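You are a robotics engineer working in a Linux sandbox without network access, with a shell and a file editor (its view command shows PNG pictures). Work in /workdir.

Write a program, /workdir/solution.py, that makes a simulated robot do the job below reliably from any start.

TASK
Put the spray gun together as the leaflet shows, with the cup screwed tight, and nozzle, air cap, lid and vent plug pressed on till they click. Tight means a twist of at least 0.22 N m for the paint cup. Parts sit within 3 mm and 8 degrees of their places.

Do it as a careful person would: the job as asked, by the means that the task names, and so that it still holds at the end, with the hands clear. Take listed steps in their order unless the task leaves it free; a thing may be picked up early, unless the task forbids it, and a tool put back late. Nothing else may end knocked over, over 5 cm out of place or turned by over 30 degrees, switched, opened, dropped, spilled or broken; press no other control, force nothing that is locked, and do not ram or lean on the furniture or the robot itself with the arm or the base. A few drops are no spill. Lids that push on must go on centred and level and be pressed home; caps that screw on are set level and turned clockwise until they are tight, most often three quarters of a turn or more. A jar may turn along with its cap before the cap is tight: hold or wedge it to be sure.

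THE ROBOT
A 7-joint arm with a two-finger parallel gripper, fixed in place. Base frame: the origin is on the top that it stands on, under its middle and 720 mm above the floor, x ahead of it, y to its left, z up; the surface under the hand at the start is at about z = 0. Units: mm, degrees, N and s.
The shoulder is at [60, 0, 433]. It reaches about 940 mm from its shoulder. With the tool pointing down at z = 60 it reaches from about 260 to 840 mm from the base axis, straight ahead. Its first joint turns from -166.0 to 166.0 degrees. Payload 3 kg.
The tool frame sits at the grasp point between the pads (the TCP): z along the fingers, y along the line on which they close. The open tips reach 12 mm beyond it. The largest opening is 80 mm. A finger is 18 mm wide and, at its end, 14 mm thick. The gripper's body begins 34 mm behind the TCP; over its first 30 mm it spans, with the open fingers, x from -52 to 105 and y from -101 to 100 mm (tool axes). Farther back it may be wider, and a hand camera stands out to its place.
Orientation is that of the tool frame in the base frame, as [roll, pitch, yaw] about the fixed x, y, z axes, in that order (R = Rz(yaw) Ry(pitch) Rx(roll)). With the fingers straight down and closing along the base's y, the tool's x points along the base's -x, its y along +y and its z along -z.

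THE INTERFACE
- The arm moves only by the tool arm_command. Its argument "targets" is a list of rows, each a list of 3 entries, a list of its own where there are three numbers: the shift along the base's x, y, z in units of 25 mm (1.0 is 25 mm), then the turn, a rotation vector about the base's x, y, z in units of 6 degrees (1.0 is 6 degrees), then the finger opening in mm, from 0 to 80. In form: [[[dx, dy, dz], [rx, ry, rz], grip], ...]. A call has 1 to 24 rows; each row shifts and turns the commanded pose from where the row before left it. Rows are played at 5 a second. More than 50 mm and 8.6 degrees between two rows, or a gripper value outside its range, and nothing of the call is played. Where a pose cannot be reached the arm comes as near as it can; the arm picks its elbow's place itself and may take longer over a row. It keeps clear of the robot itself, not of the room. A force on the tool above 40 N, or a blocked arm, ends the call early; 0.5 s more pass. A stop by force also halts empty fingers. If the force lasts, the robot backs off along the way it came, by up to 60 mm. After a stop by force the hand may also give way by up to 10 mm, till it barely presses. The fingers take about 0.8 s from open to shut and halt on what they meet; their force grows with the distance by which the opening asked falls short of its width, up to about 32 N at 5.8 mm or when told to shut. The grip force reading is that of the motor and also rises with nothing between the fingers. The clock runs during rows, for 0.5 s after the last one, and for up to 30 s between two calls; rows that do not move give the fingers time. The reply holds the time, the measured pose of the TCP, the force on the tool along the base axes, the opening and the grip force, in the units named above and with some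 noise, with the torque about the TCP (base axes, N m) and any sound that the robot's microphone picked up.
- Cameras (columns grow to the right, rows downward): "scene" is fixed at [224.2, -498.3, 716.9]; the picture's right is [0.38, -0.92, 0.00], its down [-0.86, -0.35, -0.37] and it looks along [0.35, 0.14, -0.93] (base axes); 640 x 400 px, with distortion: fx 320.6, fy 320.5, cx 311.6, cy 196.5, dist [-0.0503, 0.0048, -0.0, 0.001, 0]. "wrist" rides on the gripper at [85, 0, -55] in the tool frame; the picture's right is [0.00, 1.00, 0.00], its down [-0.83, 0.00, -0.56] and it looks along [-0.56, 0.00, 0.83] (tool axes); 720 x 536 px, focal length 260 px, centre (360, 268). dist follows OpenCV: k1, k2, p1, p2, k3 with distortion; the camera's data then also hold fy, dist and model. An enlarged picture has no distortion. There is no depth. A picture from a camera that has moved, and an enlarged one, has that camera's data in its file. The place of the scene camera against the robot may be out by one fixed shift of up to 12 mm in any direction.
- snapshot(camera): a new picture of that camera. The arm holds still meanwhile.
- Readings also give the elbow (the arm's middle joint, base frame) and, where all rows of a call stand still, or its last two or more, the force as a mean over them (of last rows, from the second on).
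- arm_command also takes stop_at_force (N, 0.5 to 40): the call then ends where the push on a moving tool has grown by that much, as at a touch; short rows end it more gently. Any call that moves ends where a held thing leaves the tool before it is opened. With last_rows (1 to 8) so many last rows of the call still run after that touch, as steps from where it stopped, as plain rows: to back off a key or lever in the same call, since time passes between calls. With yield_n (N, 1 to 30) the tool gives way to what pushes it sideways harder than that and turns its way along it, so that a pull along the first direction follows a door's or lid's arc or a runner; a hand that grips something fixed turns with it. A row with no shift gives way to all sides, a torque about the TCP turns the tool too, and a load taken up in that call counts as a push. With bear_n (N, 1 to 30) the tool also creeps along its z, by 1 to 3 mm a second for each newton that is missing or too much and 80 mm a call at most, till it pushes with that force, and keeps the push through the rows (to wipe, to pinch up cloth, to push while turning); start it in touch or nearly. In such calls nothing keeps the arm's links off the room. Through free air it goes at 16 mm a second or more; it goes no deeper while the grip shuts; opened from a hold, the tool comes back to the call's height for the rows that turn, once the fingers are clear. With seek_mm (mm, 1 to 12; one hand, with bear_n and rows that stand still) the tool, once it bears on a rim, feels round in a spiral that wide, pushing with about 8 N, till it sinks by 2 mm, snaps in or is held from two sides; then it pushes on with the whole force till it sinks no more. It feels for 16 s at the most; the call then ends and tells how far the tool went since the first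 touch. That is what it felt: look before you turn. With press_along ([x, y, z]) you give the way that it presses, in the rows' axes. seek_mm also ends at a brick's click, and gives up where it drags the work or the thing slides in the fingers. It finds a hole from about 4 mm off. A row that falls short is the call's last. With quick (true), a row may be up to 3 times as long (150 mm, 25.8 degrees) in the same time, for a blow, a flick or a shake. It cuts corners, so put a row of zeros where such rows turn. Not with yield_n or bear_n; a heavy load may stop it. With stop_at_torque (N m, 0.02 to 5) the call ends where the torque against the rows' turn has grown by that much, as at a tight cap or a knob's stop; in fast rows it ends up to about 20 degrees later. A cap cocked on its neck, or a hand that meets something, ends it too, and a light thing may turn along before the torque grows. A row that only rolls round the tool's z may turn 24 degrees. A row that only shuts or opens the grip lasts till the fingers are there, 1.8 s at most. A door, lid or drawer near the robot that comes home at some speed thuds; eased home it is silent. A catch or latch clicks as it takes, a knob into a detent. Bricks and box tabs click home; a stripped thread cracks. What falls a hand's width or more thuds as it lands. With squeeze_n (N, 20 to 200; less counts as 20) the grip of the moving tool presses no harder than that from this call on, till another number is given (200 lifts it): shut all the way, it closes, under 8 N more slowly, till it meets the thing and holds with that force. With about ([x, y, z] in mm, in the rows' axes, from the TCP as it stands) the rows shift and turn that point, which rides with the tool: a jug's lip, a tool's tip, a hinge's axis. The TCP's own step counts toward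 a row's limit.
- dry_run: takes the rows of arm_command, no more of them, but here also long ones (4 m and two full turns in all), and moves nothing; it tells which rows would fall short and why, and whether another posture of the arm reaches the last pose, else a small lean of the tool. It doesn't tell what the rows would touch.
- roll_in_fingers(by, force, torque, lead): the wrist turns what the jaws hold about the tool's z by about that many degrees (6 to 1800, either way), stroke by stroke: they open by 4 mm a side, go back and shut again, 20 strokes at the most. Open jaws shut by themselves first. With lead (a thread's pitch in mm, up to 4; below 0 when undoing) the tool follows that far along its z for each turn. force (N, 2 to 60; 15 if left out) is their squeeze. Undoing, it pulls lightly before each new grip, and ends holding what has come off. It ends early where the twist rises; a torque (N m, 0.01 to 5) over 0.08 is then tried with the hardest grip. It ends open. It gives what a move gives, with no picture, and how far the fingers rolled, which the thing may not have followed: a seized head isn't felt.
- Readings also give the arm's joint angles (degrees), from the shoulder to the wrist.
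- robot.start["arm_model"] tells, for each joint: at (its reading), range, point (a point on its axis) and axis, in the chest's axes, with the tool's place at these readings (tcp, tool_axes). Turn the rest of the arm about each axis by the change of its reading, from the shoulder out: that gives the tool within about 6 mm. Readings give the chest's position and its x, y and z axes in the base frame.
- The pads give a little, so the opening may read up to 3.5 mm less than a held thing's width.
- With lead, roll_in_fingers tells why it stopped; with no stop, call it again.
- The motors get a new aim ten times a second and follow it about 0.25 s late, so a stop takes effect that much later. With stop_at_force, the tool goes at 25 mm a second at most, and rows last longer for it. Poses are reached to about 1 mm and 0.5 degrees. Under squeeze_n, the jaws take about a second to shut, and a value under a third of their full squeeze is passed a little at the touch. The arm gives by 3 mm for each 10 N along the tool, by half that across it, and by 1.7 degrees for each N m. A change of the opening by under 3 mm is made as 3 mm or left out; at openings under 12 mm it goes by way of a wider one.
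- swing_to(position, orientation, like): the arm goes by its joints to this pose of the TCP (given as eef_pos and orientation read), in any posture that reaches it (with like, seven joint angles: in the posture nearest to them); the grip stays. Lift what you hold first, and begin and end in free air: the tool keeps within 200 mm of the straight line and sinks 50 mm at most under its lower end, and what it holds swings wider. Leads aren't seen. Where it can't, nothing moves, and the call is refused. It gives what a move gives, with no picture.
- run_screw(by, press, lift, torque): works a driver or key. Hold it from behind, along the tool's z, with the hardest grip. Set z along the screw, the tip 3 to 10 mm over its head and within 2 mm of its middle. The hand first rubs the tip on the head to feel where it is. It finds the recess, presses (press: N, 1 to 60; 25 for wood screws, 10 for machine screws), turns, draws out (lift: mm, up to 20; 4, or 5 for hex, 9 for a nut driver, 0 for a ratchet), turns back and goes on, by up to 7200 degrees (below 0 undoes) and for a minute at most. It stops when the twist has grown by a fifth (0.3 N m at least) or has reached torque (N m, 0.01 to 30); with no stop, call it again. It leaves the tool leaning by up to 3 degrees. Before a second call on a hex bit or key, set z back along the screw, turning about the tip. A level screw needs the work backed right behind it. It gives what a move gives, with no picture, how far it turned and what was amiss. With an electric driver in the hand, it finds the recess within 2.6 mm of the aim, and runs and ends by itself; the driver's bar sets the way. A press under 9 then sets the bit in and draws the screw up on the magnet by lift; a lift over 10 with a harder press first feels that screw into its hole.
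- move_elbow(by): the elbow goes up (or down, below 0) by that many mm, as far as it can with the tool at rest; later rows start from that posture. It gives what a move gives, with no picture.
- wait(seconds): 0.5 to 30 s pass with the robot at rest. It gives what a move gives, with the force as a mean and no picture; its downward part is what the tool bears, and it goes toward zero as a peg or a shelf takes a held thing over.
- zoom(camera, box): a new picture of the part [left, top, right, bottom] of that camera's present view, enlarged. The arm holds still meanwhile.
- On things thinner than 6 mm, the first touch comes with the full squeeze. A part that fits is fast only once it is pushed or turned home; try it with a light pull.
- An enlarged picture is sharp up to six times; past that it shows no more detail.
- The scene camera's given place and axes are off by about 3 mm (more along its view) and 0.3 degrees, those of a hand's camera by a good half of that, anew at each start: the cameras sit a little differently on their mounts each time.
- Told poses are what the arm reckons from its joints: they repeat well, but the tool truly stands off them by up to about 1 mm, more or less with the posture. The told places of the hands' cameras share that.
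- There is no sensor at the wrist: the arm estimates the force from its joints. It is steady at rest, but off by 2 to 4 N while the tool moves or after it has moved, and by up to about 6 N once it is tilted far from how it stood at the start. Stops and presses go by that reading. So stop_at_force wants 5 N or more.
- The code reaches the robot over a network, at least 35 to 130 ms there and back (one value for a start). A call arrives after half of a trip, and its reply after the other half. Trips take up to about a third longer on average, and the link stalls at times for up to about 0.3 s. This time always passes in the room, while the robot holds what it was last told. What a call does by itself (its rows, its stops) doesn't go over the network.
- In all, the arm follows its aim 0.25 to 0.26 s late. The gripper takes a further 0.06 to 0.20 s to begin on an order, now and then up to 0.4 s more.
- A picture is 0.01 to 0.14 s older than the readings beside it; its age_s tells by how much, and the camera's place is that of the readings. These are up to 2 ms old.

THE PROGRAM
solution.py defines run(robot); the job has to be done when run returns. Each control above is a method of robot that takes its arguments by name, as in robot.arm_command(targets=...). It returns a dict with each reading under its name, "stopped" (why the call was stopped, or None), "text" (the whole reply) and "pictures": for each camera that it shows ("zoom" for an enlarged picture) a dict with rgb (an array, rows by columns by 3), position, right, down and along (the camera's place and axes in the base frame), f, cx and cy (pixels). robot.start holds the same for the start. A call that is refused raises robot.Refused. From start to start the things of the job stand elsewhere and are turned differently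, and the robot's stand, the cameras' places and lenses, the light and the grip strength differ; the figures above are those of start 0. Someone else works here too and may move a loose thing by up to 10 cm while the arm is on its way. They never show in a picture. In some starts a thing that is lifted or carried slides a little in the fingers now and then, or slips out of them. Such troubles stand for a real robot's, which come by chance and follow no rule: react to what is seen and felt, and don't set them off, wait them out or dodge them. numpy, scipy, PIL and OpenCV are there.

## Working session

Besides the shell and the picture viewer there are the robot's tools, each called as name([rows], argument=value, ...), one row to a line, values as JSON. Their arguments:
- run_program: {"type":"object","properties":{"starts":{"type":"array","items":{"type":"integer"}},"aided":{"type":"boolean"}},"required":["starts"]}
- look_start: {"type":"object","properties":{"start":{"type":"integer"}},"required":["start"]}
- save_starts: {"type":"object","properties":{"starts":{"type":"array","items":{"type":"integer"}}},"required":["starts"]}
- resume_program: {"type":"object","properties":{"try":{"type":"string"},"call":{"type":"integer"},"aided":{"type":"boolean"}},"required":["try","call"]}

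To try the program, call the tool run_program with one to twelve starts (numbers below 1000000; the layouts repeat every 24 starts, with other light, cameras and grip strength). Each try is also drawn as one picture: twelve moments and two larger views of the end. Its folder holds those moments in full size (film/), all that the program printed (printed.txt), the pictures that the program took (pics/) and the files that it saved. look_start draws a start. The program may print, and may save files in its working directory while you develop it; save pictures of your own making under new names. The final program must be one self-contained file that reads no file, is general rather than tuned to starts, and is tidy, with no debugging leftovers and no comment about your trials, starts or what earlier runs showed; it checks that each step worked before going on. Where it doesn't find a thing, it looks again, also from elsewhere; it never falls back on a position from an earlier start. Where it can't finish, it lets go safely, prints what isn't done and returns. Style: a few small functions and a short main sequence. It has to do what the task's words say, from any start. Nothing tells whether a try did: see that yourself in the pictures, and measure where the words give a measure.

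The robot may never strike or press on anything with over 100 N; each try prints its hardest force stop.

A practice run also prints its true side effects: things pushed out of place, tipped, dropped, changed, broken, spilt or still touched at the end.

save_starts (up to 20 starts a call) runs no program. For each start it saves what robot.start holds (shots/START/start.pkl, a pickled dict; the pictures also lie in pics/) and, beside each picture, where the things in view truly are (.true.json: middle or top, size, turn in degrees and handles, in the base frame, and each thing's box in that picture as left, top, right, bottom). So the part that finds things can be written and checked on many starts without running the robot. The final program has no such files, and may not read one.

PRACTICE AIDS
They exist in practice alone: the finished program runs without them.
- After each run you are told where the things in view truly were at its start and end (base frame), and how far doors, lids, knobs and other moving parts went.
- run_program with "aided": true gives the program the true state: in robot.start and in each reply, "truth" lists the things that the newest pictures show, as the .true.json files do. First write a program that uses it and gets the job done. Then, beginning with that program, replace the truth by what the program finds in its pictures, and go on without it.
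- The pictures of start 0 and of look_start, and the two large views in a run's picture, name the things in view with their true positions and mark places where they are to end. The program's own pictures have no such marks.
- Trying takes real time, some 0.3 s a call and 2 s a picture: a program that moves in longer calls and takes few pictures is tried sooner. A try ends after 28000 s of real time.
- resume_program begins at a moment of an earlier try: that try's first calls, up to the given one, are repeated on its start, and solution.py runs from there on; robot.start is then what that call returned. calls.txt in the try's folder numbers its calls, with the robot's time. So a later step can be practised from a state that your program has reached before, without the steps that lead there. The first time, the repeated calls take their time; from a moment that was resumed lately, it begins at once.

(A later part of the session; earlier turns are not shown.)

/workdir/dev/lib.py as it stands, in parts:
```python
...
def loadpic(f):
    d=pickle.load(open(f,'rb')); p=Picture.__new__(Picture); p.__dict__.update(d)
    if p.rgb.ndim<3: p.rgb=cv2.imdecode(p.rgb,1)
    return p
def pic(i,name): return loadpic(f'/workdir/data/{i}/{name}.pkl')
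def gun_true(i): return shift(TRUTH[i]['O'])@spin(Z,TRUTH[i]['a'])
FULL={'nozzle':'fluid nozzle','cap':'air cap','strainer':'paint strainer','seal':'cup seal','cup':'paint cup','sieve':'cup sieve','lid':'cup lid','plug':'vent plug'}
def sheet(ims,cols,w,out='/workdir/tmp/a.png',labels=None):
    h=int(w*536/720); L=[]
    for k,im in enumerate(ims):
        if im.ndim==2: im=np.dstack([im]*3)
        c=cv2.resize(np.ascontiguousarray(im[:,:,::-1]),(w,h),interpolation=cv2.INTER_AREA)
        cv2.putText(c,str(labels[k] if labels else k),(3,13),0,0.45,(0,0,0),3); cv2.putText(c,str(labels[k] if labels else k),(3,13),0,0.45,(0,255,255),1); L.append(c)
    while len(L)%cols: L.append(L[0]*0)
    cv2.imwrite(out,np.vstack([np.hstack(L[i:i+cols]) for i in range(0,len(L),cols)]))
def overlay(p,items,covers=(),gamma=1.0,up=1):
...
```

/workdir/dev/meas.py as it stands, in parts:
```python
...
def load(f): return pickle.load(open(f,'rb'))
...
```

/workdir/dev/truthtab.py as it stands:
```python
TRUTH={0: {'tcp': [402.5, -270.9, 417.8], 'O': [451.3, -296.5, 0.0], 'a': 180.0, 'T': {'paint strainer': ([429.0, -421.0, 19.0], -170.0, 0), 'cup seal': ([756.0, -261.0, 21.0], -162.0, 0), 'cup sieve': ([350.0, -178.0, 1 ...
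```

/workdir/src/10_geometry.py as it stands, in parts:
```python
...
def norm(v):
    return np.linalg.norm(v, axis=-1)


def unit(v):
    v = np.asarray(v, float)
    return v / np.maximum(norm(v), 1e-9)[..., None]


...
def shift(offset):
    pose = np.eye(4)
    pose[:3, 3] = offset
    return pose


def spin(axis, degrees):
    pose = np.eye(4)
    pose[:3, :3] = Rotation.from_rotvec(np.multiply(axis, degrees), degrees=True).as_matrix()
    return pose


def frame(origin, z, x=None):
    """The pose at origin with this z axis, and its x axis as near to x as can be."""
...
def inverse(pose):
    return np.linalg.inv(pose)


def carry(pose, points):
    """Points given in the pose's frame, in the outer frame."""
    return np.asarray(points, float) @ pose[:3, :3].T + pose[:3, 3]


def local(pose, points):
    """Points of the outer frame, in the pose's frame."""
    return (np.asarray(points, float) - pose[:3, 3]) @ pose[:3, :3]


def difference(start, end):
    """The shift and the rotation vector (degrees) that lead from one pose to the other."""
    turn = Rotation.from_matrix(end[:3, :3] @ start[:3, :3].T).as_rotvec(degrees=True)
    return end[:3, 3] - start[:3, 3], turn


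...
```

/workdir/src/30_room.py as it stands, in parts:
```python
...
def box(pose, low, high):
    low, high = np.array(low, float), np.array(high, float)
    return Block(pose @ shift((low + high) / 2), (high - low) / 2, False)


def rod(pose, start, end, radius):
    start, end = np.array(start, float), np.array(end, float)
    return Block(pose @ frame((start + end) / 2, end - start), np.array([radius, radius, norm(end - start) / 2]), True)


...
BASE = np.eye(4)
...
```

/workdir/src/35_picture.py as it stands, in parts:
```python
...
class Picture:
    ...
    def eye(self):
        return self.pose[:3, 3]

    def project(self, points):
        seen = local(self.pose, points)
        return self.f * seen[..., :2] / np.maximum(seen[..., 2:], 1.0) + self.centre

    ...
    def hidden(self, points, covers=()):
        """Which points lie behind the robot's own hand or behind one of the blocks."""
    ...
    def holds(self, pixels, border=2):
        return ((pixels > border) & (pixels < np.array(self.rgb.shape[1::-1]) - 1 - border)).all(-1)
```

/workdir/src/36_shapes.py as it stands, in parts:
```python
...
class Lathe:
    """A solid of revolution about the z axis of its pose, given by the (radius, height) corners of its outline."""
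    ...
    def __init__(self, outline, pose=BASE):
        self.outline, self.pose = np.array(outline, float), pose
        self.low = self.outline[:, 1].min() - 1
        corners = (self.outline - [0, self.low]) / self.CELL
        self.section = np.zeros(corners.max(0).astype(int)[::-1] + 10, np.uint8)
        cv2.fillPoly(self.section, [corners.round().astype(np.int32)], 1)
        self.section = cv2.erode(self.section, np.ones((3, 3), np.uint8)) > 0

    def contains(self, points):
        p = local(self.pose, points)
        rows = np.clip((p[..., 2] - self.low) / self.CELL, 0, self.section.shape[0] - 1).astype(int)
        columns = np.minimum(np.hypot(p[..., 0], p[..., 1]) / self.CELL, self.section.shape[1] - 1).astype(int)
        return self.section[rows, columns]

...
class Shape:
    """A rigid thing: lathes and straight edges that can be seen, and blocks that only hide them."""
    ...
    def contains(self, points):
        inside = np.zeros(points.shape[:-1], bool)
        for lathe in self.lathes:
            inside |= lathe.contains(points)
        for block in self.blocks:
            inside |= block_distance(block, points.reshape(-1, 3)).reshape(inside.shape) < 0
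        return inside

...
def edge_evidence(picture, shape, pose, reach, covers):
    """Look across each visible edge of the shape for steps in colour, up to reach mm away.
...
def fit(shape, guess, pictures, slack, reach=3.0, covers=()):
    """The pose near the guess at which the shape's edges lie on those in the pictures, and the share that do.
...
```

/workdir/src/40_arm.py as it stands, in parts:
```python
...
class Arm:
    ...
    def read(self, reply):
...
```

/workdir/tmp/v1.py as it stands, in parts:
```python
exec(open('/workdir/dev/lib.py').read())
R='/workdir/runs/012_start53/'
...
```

View /workdir/tmp/a.png

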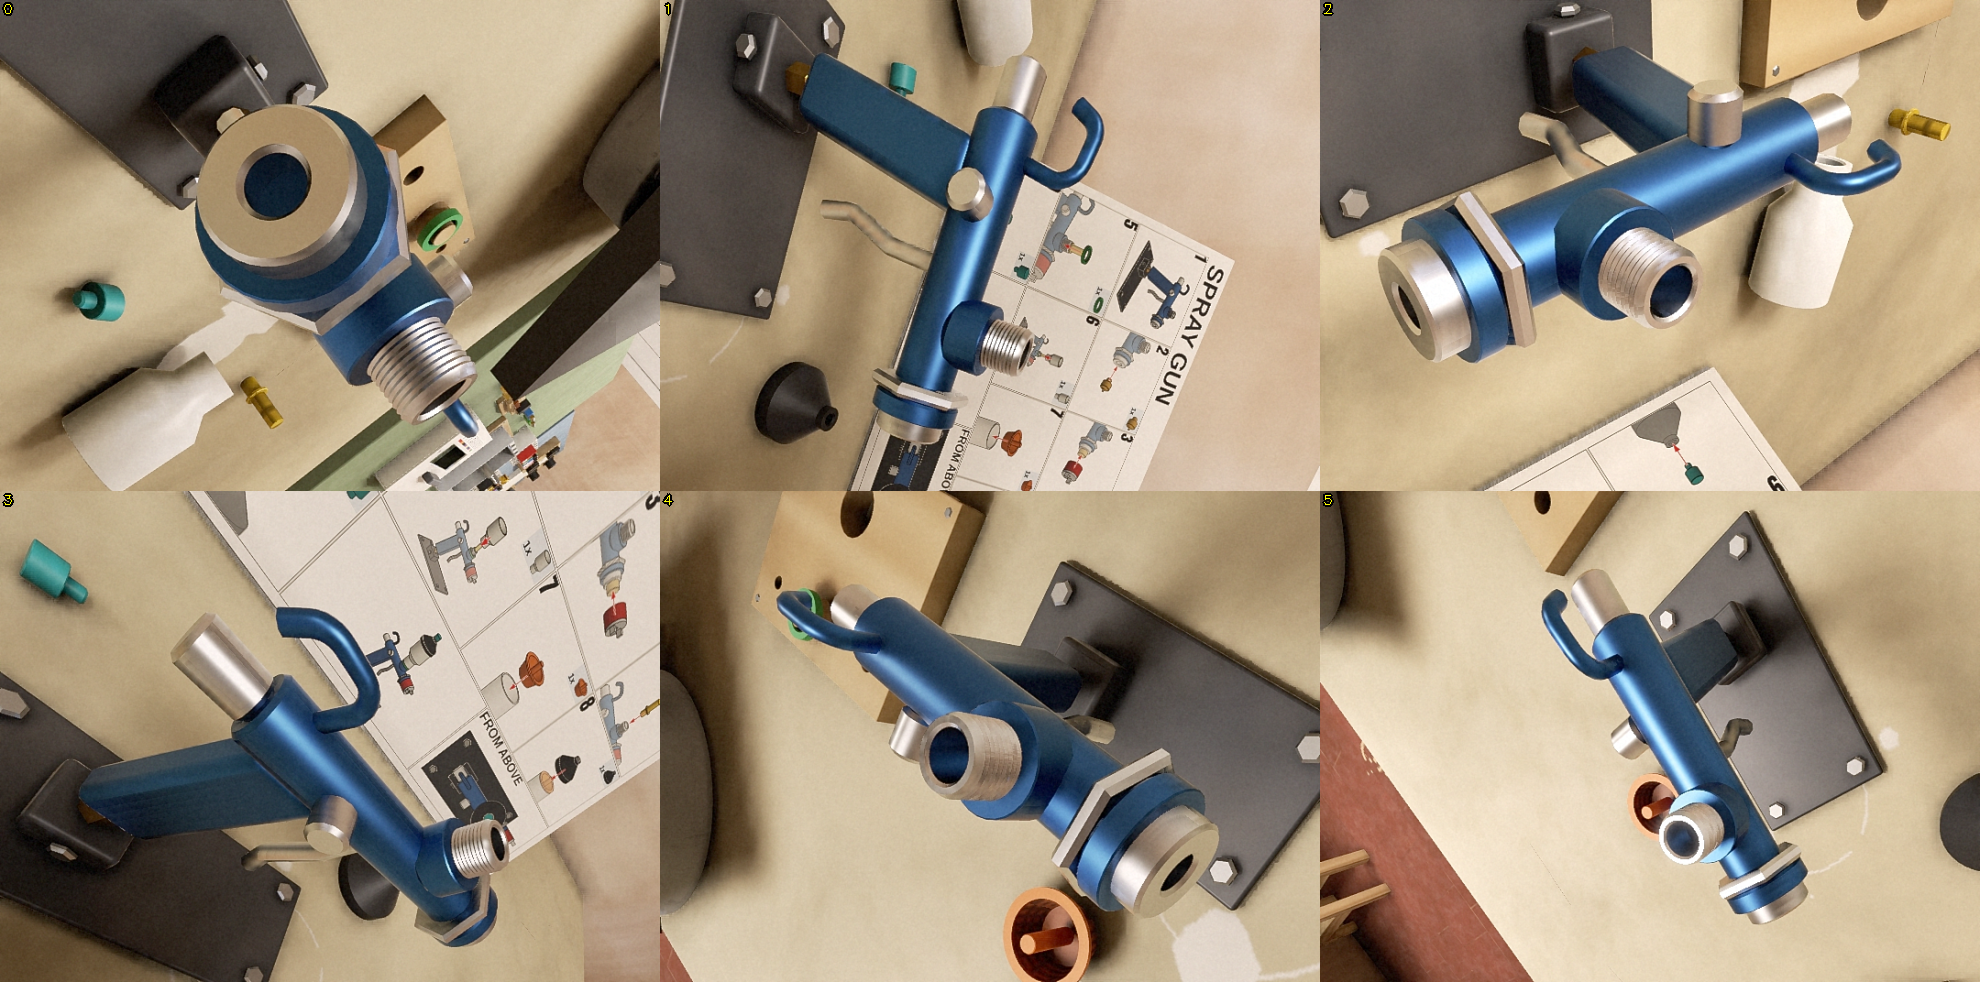

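```bash
cd /workdir; cat > dev/bundle.py <<'E'
# offline bundle adjustment: dims (shared) + mount per run + pose per object + small pose error per picture
exec(open('/workdir/dev/lib.py').read())
class Fixed:
    def __init__(s,P,T): s.P,s.T=P,T
    def edges(s,eye): return s.P,s.T
def raw_edges(shape,eye):
    found=[l.edges(eye) for l in shape.lathes]+[(np.linspace(a,b,10),np.tile(unit(b-a),(10,1))) for a,b in shape.lines]
    return [np.vstack(c) for c in zip(*found)]
def moved(pose,d,about=None):
    c=pose[:3,3] if about is None else about
    return shift(c+d[:3])@spin(d[3:],1)@shift(-c)@pose
def bundle(dims,makers,runs,widths,free=None,dimsig=1.0,picsig=(0.25,0.05),verbose=True):
    """runs: list of dict(mount, mount0, mountsig, objs={name:[maker,pose,slack,pose0]}, obs=[dict(pic,obj or maker+tool pose,err)])"""
    names=[k for k in dims if free is None or k in free]; nd=len(names); d0=dict(dims)
    for width in widths:
        shapes={m:f(dims) for m,f in makers.items()}
        pert={m:[f({**dims,k:dims[k]+0.02}) for k in names] for m,f in makers.items()}
        Hs=np.eye(nd)/dimsig**2; gs=-np.array([dims[k]-d0[k] for k in names])/dimsig**2; back=[]; allres=[]
        for run in runs:
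            objs=list(run['objs']); pics=list({id(o['pic']):o['pic'] for o in run['obs'] if 'obj' in o}.values())
            n=nd+6+6*len(objs)+6*len(pics); H=np.zeros((n,n)); g=np.zeros(n)
            def prior(at,gone,sig):
                w=1/np.square(np.array(sig,float)); H[at:at+6,at:at+6]+=np.diag(w); g[at:at+6]-=w*gone
            prior(nd,np.concatenate(difference(run['mount0'],run['mount'])),run.get('mountsig',[2,2,2,.17,.17,.17]))
            for k,o in enumerate(objs): prior(nd+6+6*k,np.concatenate(difference(run['objs'][o][3],run['objs'][o][1])),run['objs'][o][2])
            for k,p in enumerate(pics):
                if not hasattr(p,'err'): p.err=np.zeros(6)
                prior(nd+6+6*len(objs)+6*k,p.err,[picsig[0]]*3+[picsig[1]]*3)
            for o in run['obs']:
                p=o['pic']
                if 'obj' in o:
                    m,pose=run['objs'][o['obj']][:2]; tool=moved(p.tool,p.err)
                else: m,pose,tool=o['maker'],p.tool@o['rel'],p.tool
                p.pose=tool@run['mount']; eye=local(pose,p.eye); sh=shapes[m]
                P,T=raw_edges(sh,eye); D=[]
                for s in pert[m]:
                    Q=raw_edges(s,eye)[0]; D.append((Q-P)/0.02 if Q.shape==P.shape else P*0)
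                D=np.array(D).reshape(nd,len(P),3)
                sight=P[:,None]+unit(eye-P)[:,None]*np.cumsum(np.linspace(0.3,3.0,60))[:,None]
                W=carry(pose,P); px=p.project(W); rn=p.project(W+0.1*T@pose[:3,:3].T)-px; sc=p.f/norm(W-p.eye)
                savetool=p.tool
                if 'obj' not in o: p.tool=None
                keep=~sh.contains(sight).any(1)&p.holds(px,4)&(norm(rn)>0.03*sc)&~p.hidden(W,o.get('covers',()))
                sl,off,st,sc=edge_evidence(p,Fixed(P[keep],T[keep]),pose,max(1.5*width,0.8),o.get('covers',())); p.tool=savetool; del p.__dict__['smooth']
                if len(sl)!=keep.sum() or not len(sl): continue
                W=W[keep]; sig=np.maximum(0.5*width,np.hypot(0.1,0.5/sc))[:,None]
                v=st*np.exp(-0.5*(off/sig)**2); w=v/(v.sum(1,keepdims=True)+0.15)/sig**2/10
                J=np.zeros((len(W),n)); G=sl[:,:3]
                J[:,:nd]=np.einsum('kni,ni->nk',D[:,keep]@pose[:3,:3].T,G)
                J[:,nd:nd+3]=-G@tool[:3,:3]; J[:,nd+3:nd+6]=-np.radians(np.cross(W-p.eye,G))@tool[:3,:3]
                if 'obj' in o:
                    a=nd+6+6*objs.index(o['obj']); J[:,a:a+6]=sl
                    a=nd+6+6*len(objs)+6*[id(q) for q in pics].index(id(p)); J[:,a:a+3]=-G; J[:,a+3:a+6]=-np.radians(np.cross(W-tool[:3,3],G))
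                H+=J.T*w.sum(1)@J; g+=J.T@(w*off).sum(1)
                o['share']=(st*np.exp(-0.5*(off/np.hypot(0.25,0.8/sc)[:,None])**2)).max(1).mean(); allres.append(o['share'])
            Hi=np.linalg.inv(H[nd:,nd:]); Hs+=H[:nd,:nd]-H[:nd,nd:]@Hi@H[nd:,:nd]; gs+=g[:nd]-H[:nd,nd:]@Hi@g[nd:]
            back.append((run,objs,pics,Hi,H[nd:,:nd],g[nd:]))
        dd=np.linalg.solve(Hs,gs) if nd else np.zeros(0); K=1.4
        for k,x in zip(names,dd): dims[k]+=K*x
        for run,objs,pics,Hi,B,g in back:
            x=K*Hi@(g-B@dd); run['mount']=moved(run['mount'],x[:6])
            for k,o in enumerate(objs): run['objs'][o][1]=moved(run['objs'][o][1],x[6+6*k:12+6*k])
            for k,p in enumerate(pics): p.err=p.err+x[6+6*len(objs)+6*k:][:6]
        if verbose: print(width,'share %.3f'%np.mean(allres),'max step',np.abs(dd).max().round(3) if nd else '',flush=True)
    if nd: print({k:(round(float(dims[k]),2),round(float(s),2)) for k,s in zip(names,np.sqrt(np.diag(np.linalg.inv(Hs))))})
    return dims
ALONG=frame((0,0,125),X,Y)
def mkgun(d):
    g=type('d',(),d)
    return Shape([Lathe([(0,g.k0),(g.kr-1,g.k0),(g.kr,g.k0+1),(g.kr,g.b0),(g.br-1,g.b0),(g.br,g.b0+1),(g.br,g.c0),(g.cr,g.c0),(g.cr,g.c1),(g.nr,g.c1),(g.nr,g.n1-g.nc),(g.nr-g.nc,g.n1),(g.hr+g.hc,g.n1),(g.hr,g.n1-g.hc),(g.hr,g.h0),(0,g.h0)],ALONG),
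      Lathe([(0,125),(g.sr,125),(g.sr,g.s1),(g.tr,g.s1),(g.tr,g.t1-g.tc),(g.tr-g.tc,g.t1),(g.ir+g.ic,g.t1),(g.ir,g.t1-g.ic),(g.ir,g.i0),(0,g.i0)])],
      blocks=[rod(BASE,(23.5,0,125),(29.5,0,125),21.5),box(BASE,(-92,-3.5,150),(-58,3.5,162)),box(BASE,(-68,-3.5,135),(-58,3.5,162)),box(BASE,(-72,-11,60),(-42,11,118)),rod(BASE,(-47,0,125),(-47,-26,125),7.5)])
def mkfinger(d):
    g=type('d',(),d)
    return Shape(lines=[[(8.6,1.2,g.za),(8.6,7.5,g.za)],[(g.xb,1,g.zb),(g.xb,8.5,g.zb)],[(g.xc,0.7,g.zc),(g.xc,7.3,g.zc)],
        [(g.xd,g.y4a,8),(g.xd,g.y4b,-5.5)],[(7.5,g.y5a,g.ze),(-6.5,g.y5b,g.ze)],[(g.xf,g.y6,-6),(g.xf,g.y6,-0.5)]])
E
cat > tmp/b1.py <<'E'
exec(open('/workdir/dev/bundle.py').read())
dims=dict(k0=-97,kr=8,b0=-79,br=12,c0=30,cr=17,c1=38,nr=13.5,n1=46,nc=1,hr=5.3,hc=1,h0=36,sr=14,s1=144,tr=9.5,t1=160,tc=1,ir=6,ic=1,i0=140,
  za=11.3,xb=9,zb=-6.6,xc=-8.3,zc=-6.6,xd=9.2,y4a=9.4,y4b=9.3,ze=-6.8,y5a=8.4,y5b=8,xf=-8.5,y6=0.0)
runs=[]
for R in sorted(glob.glob('/workdir/runs/012_*/')):
    F=[loadpic(R+f'fing{k}.pkl') for k in range(4)]; Gs=[loadpic(f) for f in sorted(glob.glob(R+'gun*.pkl'))]
    m0=inverse(F[0].tool)@F[0].pose; lay=F[0].lay
    # first: mount from the fingers
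    f0=mkfinger(dims); L=np.array(f0.lines)+[0,40,0]; p=F[0]; tool=p.tool; p.tool=None
    T,s=fit(Shape(lines=np.vstack([L,L*[1,-1,1]])),tool,[p],(3,3,3,.1,.1,.1),6); p.tool=tool
    m=inverse(T)@p.pose; print(lay,s,np.concatenate(difference(m0,m)))
    for q in Gs: q.pose=q.tool@m
    G,s=fit(mkgun(dims),gun_true(lay),Gs,(5,5,3,.1,.1,3),4); print('  gun',s,np.concatenate(difference(gun_true(lay),G)))
    obs=[dict(pic=q,obj='gun') for q in Gs]
    for q in F:
        obs+=[dict(pic=q,maker='f',rel=shift((0,q.opening/2,0))),dict(pic=q,maker='f',rel=np.diag([1,-1,1,1.])@shift((0,q.opening/2,0)))]
    runs.append(dict(mount=m,mount0=m0,objs={'gun':['gun',G,(50,50,50,.1,.1,5),gun_true(lay)]},obs=obs,lay=lay))
bundle(dims,{'gun':mkgun,'f':mkfinger},runs,[1.5,1.5,1,1,.7,.7,.5,.5,.3,.3,.3],picsig=(0.4,0.06))
for r in runs: print(r['lay'],'mount',np.concatenate(difference(r['mount0'],r['mount'])),'gun',np.concatenate(difference(gun_true(r['lay']),r['objs']['gun'][1])),'picerr',np.abs([o['pic'].err for o in r['obs'] if 'obj' in o]).max(0))
pickle.dump(dims,open('/workdir/tmp/dims.pkl','wb'))
r=runs[3]; ims=[]
for o in r['obs'][:10]: 
    if len(ims)<4 and o['pic'] in [r['obs'][k]['pic'] for k in (1,4,6,8)]: ims.append(overlay(o['pic'],[(mkgun(dims),r['objs']['gun'][1])]))
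for k in (-8,-4):
    p=r['obs'][k]['pic']; t=p.tool; p.tool=None; ims.append(overlay(p,[(mkfinger(dims),t@r['obs'][k+j]['rel']) for j in (0,1)],gamma=0.7))
sheet(ims,3,660)
E
time python3 tmp/b1.py
```

```text
0 0.708900854740543 [-1.12 -0.05 -2.34 -0.02  0.01  0.01]
  gun 0.5339160695890414 [-2.43 -1.23  0.12  0.06  0.29  0.02]
2 0.6938197034201736 [ 1.68  1.51 -0.13  0.02  0.01 -0.01]
  gun 0.4619587868556866 [-0.01 -2.57  0.31 -0.24  0.15 -0.23]
3 0.7295995419214627 [ 2.53 -0.51 -4.21  0.01  0.01 -0.01]
  gun 0.45301939433063265 [ 1.16  1.79 -0.12  0.18 -0.05 -0.28]
5 0.7477753775890046 [ 0.81 -0.67  0.45 -0.02  0.01  0.01]
  gun 0.5566657538003145 [ 0.99  0.3  -0.16 -0.07 -0.    0.15]
7 0.7107906419426016 [ 1.74  0.48 -3.42 -0.03  0.01  0.02]
  gun 0.522788010467714 [ 1.47 -2.04  0.34 -0.28 -0.13  0.15]
9 0.6957345795953039 [ 0.66 -0.22 -4.15 -0.03  0.01  0.02]
  gun 0.5477289909156461 [ 1.87 -1.29  0.12 -0.22 -0.01 -0.25]
10 0.7119742107394608 [-0.15  0.03 -1.16 -0.04  0.01  0.02]
  gun 0.48118914990411094 [-1.36 -2.73  0.73  0.09  0.04  0.09]
12 0.7213419481250428 [-0.6  -1.18 -0.48 -0.    0.01  0.  ]
  gun 0.48994129424291183 [-0.46 -3.39  0.3  -0.11  0.21 -0.23]
1.5 share 0.589 max step 1.283
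1.5 share 0.604 max step 0.622
1 share 0.630 max step 0.871
1 share 0.656 max step 0.497
0.7 share 0.660 max step 0.371
0.7 share 0.707 max step 0.346
0.5 share 0.699 max step 3.083
0.5 share 0.691 max step 0.099
0.3 share 0.692 max step 0.997
0.3 share 0.667 max step 0.072
0.3 share 0.671 max step 0.082
{'k0': (-95.75, 0.13), 'kr': (7.76, 0.02), 'b0': (-80.64, 0.12), 'br': (11.37, 0.06), 'c0': (30.13, 0.05), 'cr': (16.92, 0.02), 'c1': (36.96, 0.05), 'nr': (13.2, 0.02), 'n1': (45.15, 0.06), 'nc': (0.97, 0.02), 'hr': (5.17, 0.02), 'hc': (1.03, 0.02), 'h0': (37.12, 0.16), 'sr': (13.37, 0.02), 's1': (144.0, 1.0), 'tr': (9.39, 0.02), 't1': (159.43, 0.04), 'tc': (1.22, 0.02), 'ir': (6.0, 1.0), 'ic': (1.37, 0.02), 'i0': (140.6, 0.23), 'za': (10.89, 0.14), 'xb': (9.84, 0.71), 'zb': (-4.67, 0.47), 'xc': (-7.46, 0.76), 'zc': (-4.56, 0.42), 'xd': (7.41, 0.17), 'y4a': (9.38, 0.06), 'y4b': (9.4, 0.07), 'ze': (-3.49, 0.22), 'y5a': (8.0, 0.06), 'y5b': (8.02, 0.06), 'xf': (-10.03, 0.21), 'y6': (0.02, 0.05)}
0 mount [-2.73 -0.21  1.35 -0.11 -0.08 -0.02] gun [-1.69 -1.37  0.02  0.04  0.08 -0.05] picerr [0.33 0.16 0.49 0.01 0.02 0.04]
2 mount [ 0.05  1.27  3.6   0.05 -0.14 -0.15] gun [ 0.69 -1.87  0.74 -0.   -0.02 -0.01] picerr [0.58 0.7  0.51 0.02 0.02 0.02]
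3 mount [ 1.17 -0.87 -0.09 -0.07 -0.36 -0.14] gun [ 1.27  1.32  0.66 -0.01 -0.04  0.03] picerr [0.73 0.48 0.25 0.02 0.04 0.07]
5 mount [-0.88 -0.67  3.97 -0.07 -0.02  0.03] gun [ 0.87  0.34  0.1  -0.07  0.01  0.01] picerr [0.37 0.37 0.2  0.02 0.03 0.03]
7 mount [ 0.26  0.94  0.33  0.07 -0.15  0.21] gun [ 1.31 -1.32  0.55 -0.06  0.01  0.09] picerr [0.4  0.55 0.39 0.02 0.02 0.02]
9 mount [-0.56 -0.44 -0.32 -0.11 -0.25 -0.03] gun [ 1.74 -0.85  0.47 -0.1   0.02 -0.28] picerr [0.26 0.56 0.32 0.04 0.01 0.02]
10 mount [-1.89 -0.11  2.39 -0.12  0.01  0.02] gun [-1.02 -2.54  0.49  0.05 -0.05 -0.16] picerr [0.52 0.7  0.48 0.03 0.04 0.03]
12 mount [-1.86 -1.22  3.52 -0.02 -0.37  0.  ] gun [ 0.34 -3.05  0.6   0.    0.07 -0.14] picerr [0.44 0.5  0.48 0.03 0.03 0.04]
real	1m20.256s
user	2m21.540s
sys	0m0.265s
```

View /workdir/tmp/a.png

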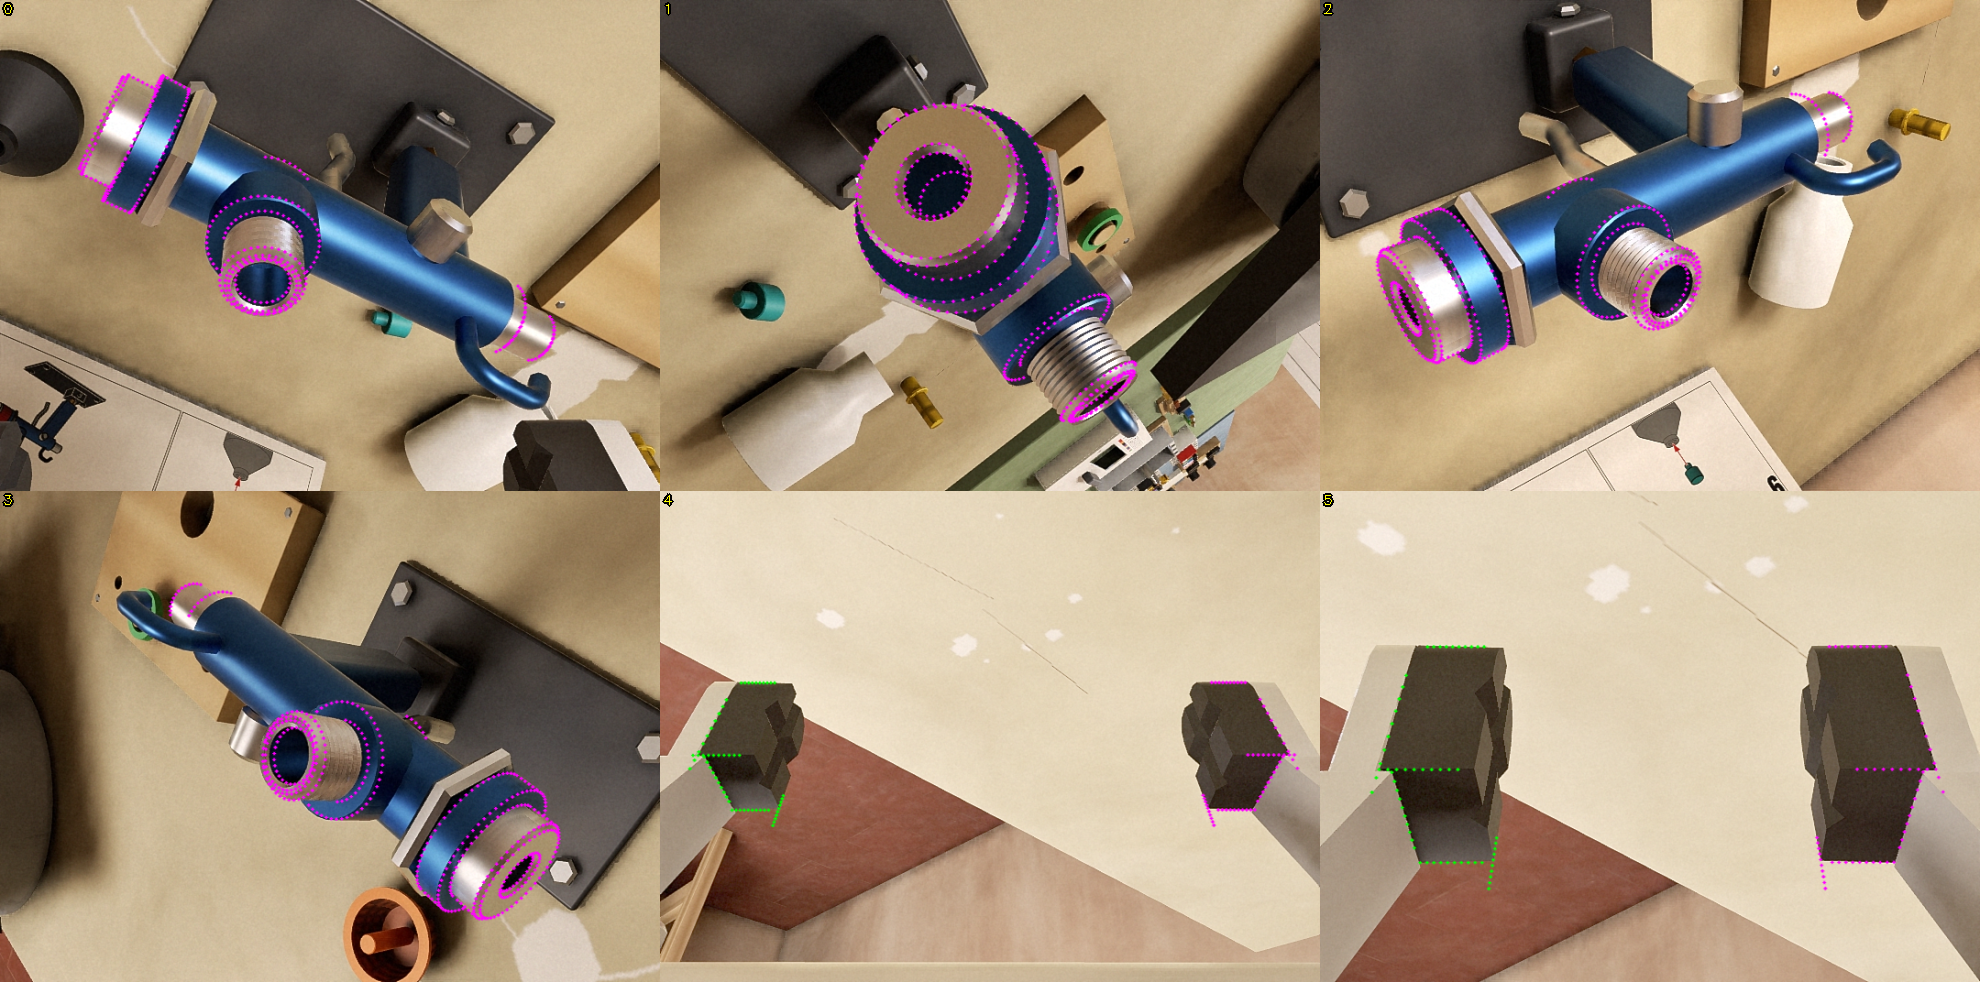

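```bash
cd /workdir; sed -i 's/np.ones((3, 3), np.uint8)) > 0/np.ones((5, 5), np.uint8)) > 0/; s/ + 0.37)/)/g' src/36_shapes.py
python3 - <<'E'
s=open('/workdir/dev/bundle.py').read()
s=s.replace("pert={m:[f({**dims,k:dims[k]+0.02}) for k in names]","pert={m:[(f({**dims,k:dims[k]+0.02}),f({**dims,k:dims[k]-0.02})) for k in names]")
s=s.replace("Q=raw_edges(s,eye)[0]; D.append((Q-P)/0.02 if Q.shape==P.shape else P*0)","""Q=raw_edges(s[0],eye)[0]; e=0.02
                    if Q.shape!=P.shape: Q=raw_edges(s[1],eye)[0]; e=-0.02
                    D.append((Q-P)/e if Q.shape==P.shape and np.abs(Q-P).max()<0.5 else P*0)""")
i=s.index("    return Shape(lines=[[(8.6")
s=s[:i]+"""    return Shape(lines=[[(g.xp,1.2,g.za),(g.xp,7.5,g.za)],[(g.xp,1,g.zb),(g.xp,7.5,g.zb)],[(g.xm,0.7,g.zb),(g.xm,7.0,g.zb)],
        [(g.xp,g.y4a,8),(g.xp,g.y4b,-3.5)],[(7,g.y5a,g.zb),(-6,g.y5b,g.zb)],[(g.xm,g.y6,-4),(g.xm,g.y6,0.5)]])
"""
open('/workdir/dev/bundle.py','w').write(s)
s=open('/workdir/tmp/b1.py').read()
s=s.replace("runs=[]\n","dims=pickle.load(open('/workdir/tmp/dims.pkl','rb')); dims={k:v for k,v in dims.items() if k not in 'xb xc zc xd ze xf'.split()}; dims.update(xp=8.7,xm=-8.5,za=10.9,zb=-5.0,br=12,b0=-77.5,s1=143.2)\nruns=[]\n")
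s=s.replace("'/workdir/tmp/dims.pkl','wb'","'/workdir/tmp/dims2.pkl','wb'").replace("[1.5,1.5,1,1,.7,.7,.5,.5,.3,.3,.3]","[1.2,1,1,.7,.7,.5,.5,.4,.4,.3,.3,.3,.3]")
open('/workdir/tmp/b1.py','w').write(s)
E
export OMP_NUM_THREADS=1 OPENBLAS_NUM_THREADS=1; time python3 tmp/b1.py | tail -14
```

```text
0.4 share 0.803 max step 0.061
0.3 share 0.805 max step 0.148
0.3 share 0.810 max step 0.136
0.3 share 0.811 max step 0.042
0.3 share 0.812 max step 0.03
{'k0': (-97.01, 0.22), 'kr': (7.88, 0.02), 'b0': (-77.23, 0.17), 'br': (11.72, 0.03), 'c0': (30.6, 0.07), 'cr': (17.21, 0.04), 'c1': (37.42, 0.08), 'nr': (13.39, 0.03), 'n1': (45.77, 0.1), 'nc': (0.98, 0.02), 'hr': (5.24, 0.02), 'hc': (1.04, 0.02), 'h0': (37.67, 0.17), 'sr': (13.66, 0.03), 's1': (146.2, 0.05), 'tr': (9.38, 0.02), 't1': (159.95, 0.08), 'tc': (1.49, 0.02), 'ir': (6.06, 0.02), 'ic': (0.0, 0.02), 'i0': (140.99, 0.24), 'za': (9.81, 0.34), 'zb': (-5.14, 0.33), 'y4a': (9.31, 0.05), 'y4b': (9.3, 0.05), 'y5a': (8.18, 0.04), 'y5b': (8.19, 0.04), 'y6': (-0.04, 0.03), 'xp': (8.46, 0.19), 'xm': (-9.08, 0.19)}
0 mount [-1.99 -0.04 -0.78 -0.06  0.03  0.05] gun [-1.72 -1.18 -0.23  0.12  0.07 -0.1 ] picerr [0.29 0.2  0.64 0.02 0.02 0.03]
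2 mount [ 0.84  1.37  1.54  0.07 -0.03 -0.1 ] gun [ 0.6  -1.9   0.49  0.03  0.01 -0.04] picerr [0.57 0.64 0.7  0.02 0.03 0.03]
3 mount [ 1.86 -0.8  -2.32 -0.04 -0.18 -0.12] gun [ 1.23  1.28  0.31 -0.03 -0.02  0.02] picerr [0.42 0.6  0.77 0.01 0.02 0.05]
5 mount [-0.1  -0.69  1.96 -0.07  0.06  0.03] gun [ 0.71  0.33 -0.02 -0.08  0.07  0.04] picerr [0.31 0.27 0.2  0.02 0.02 0.02]
7 mount [ 1.11  0.91 -1.67  0.06 -0.12  0.21] gun [ 1.2  -1.26  0.4  -0.05  0.06  0.09] picerr [0.46 0.64 0.3  0.03 0.02 0.03]
9 mount [ 0.23 -0.57 -2.4  -0.13 -0.18 -0.1 ] gun [ 1.48 -0.82  0.26 -0.08  0.13 -0.18] picerr [0.31 0.4  0.32 0.05 0.03 0.03]
10 mount [-1.11  0.03  0.33 -0.08  0.1   0.09] gun [-1.06 -2.36  0.29  0.13 -0.05 -0.22] picerr [0.68 0.7  0.58 0.03 0.04 0.03]
12 mount [-1.16 -1.3   1.34 -0.05 -0.19 -0.02] gun [ 0.01 -3.    0.17  0.03  0.17 -0.07] picerr [0.64 0.56 0.83 0.04 0.04 0.04]
real	1m31.620s
user	1m30.891s
sys	0m0.355s
```

View /workdir/tmp/a.png

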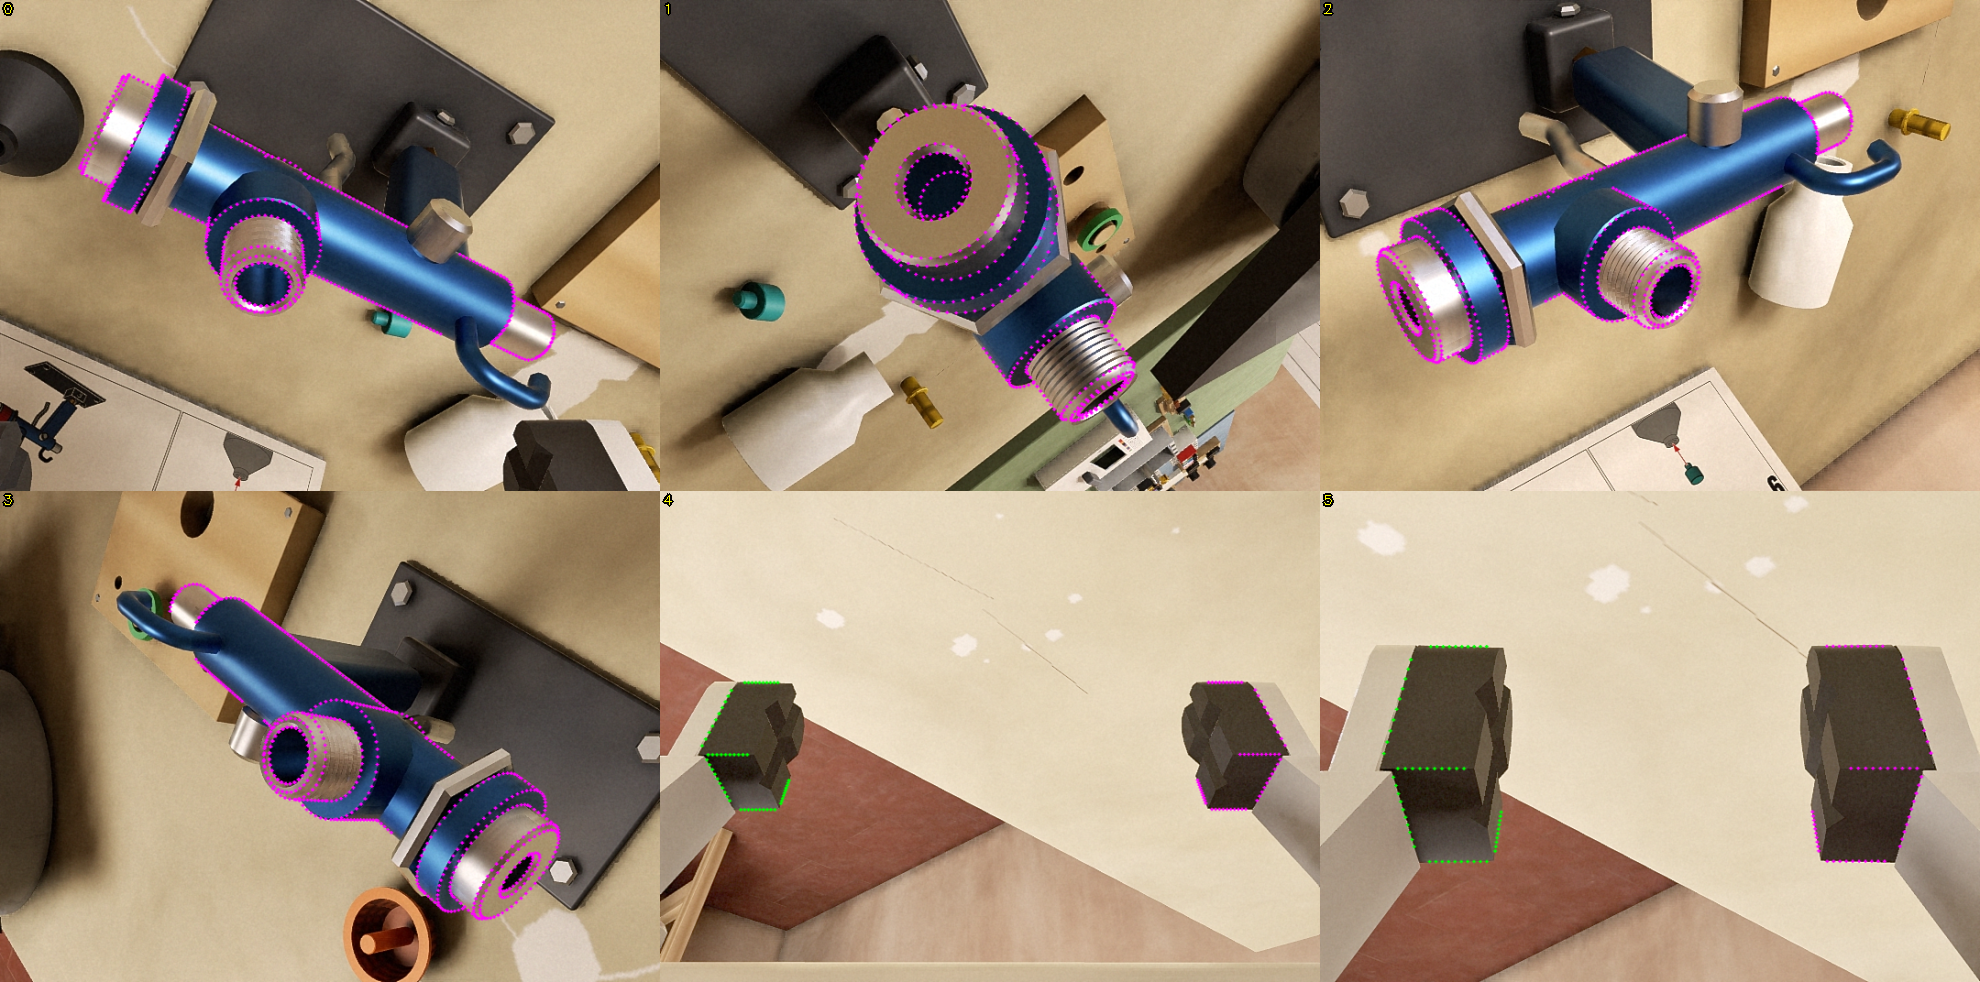

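```bash
cd /workdir; export OMP_NUM_THREADS=1 OPENBLAS_NUM_THREADS=1
sed -i 's/g\.xm/-g.xp/g' dev/bundle.py
python3 - <<'E'
s=open('/workdir/tmp/b1.py').read()
import re
s=re.sub(r"dims=pickle.load.*\n","dims=pickle.load(open('/workdir/tmp/dims2.pkl','rb')); dims.pop('xm'); dims.update(xp=8.77,za=10.0,zb=-4.95,ic=0.8,ir=6.0,t1=160)\n",s)
s=s.replace("'/workdir/tmp/dims2.pkl','wb'","'/workdir/tmp/dims3.pkl','wb'").replace("[1.2,1,1,.7,.7,.5,.5,.4,.4,.3,.3,.3,.3]","[.8,.7,.7,.5,.5,.5,.5,.4,.4,.4,.4,.4,.3,.3,.3,.3]")
open('/workdir/tmp/b1.py','w').write(s)
E
python3 tmp/b1.py | tail -10 > tmp/b1.out &
cat > tmp/v1.py <<'E'
exec(open('/workdir/dev/lib.py').read())
ims=[]
def crop(i,n,k,r):
    p=pic(i,n+str(k)); c=p.project(np.array(TRUTH[i]['T'][FULL[n]][0],float)); s=r*p.f/norm(p.eye-TRUTH[i]['T'][FULL[n]][0])
    M=np.array([[s/268,0,c[0]-s/268*360],[0,s/268,c[1]-s]]); im=cv2.warpAffine(p.rgb,M,(720,536),flags=cv2.WARP_INVERSE_MAP|cv2.INTER_CUBIC)
    return (255*(im/255.)**0.7).astype(np.uint8)
for n,r,L in [('nozzle',17,(0,3,9,12)),('cap',27,(0,3,9,12)),('plug',15,(0,3,9,12)),('cup',48,(0,3,9,13)),('strainer',20,(0,3)),('lid',32,(0,3))]:
    for i in L: ims.append(crop(i,n,1,r))
sheet(ims,4,440,out='/workdir/tmp/b.png')
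E
python3 tmp/v1.py; wait; cat tmp/b1.out
```

```text
0.3 share 0.812 max step 0.054
{'k0': (-97.45, 0.11), 'kr': (7.87, 0.02), 'b0': (-77.5, 0.09), 'br': (11.81, 0.02), 'c0': (30.71, 0.04), 'cr': (17.28, 0.02), 'c1': (37.52, 0.04), 'nr': (13.43, 0.02), 'n1': (45.9, 0.05), 'nc': (0.98, 0.02), 'hr': (5.26, 0.02), 'hc': (1.04, 0.02), 'h0': (37.8, 0.16), 'sr': (13.74, 0.02), 's1': (146.33, 0.03), 'tr': (9.42, 0.01), 't1': (160.09, 0.04), 'tc': (1.5, 0.02), 'ir': (6.08, 0.01), 'ic': (0.0, 0.02), 'i0': (143.46, 0.12), 'za': (9.3, 0.15), 'zb': (-5.64, 0.15), 'y4a': (9.29, 0.05), 'y4b': (9.29, 0.05), 'y5a': (8.17, 0.04), 'y5b': (8.18, 0.04), 'y6': (-0.05, 0.03), 'xp': (8.77, 0.02)}
0 mount [-1.72 -0.05 -1.23 -0.06  0.02  0.05] gun [-1.75 -1.18 -0.27  0.11  0.09 -0.12] picerr [0.37 0.32 0.65 0.02 0.02 0.04]
2 mount [ 1.15  1.34  1.1   0.06 -0.07 -0.11] gun [ 0.56 -2.01  0.45 -0.01  0.02 -0.07] picerr [0.59 0.59 0.67 0.03 0.02 0.04]
3 mount [ 2.17 -0.74 -2.76 -0.03 -0.2  -0.1 ] gun [ 1.33  1.29  0.24 -0.03 -0.05 -0.02] picerr [0.41 0.63 0.81 0.02 0.02 0.04]
5 mount [ 0.18 -0.67  1.49 -0.07  0.06  0.04] gun [ 0.79  0.31 -0.09 -0.1   0.04  0.01] picerr [0.3  0.24 0.15 0.03 0.02 0.02]
7 mount [ 1.41  0.95 -2.14  0.06 -0.13  0.22] gun [ 1.26 -1.39  0.32 -0.08  0.04  0.06] picerr [0.48 0.64 0.29 0.04 0.02 0.02]
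9 mount [ 0.52 -0.58 -2.87 -0.13 -0.19 -0.11] gun [ 1.58 -0.9   0.19 -0.11  0.1  -0.2 ] picerr [0.35 0.37 0.28 0.05 0.02 0.03]
10 mount [-0.84  0.01 -0.15 -0.09  0.1   0.08] gun [-1.17 -2.4   0.23  0.11 -0.02 -0.22] picerr [0.73 0.66 0.6  0.03 0.04 0.04]
12 mount [-0.87 -1.28  0.92 -0.05 -0.22 -0.02] gun [ 0.01 -3.01  0.14  0.    0.18 -0.1 ] picerr [0.55 0.62 0.6  0.04 0.04 0.03]
```

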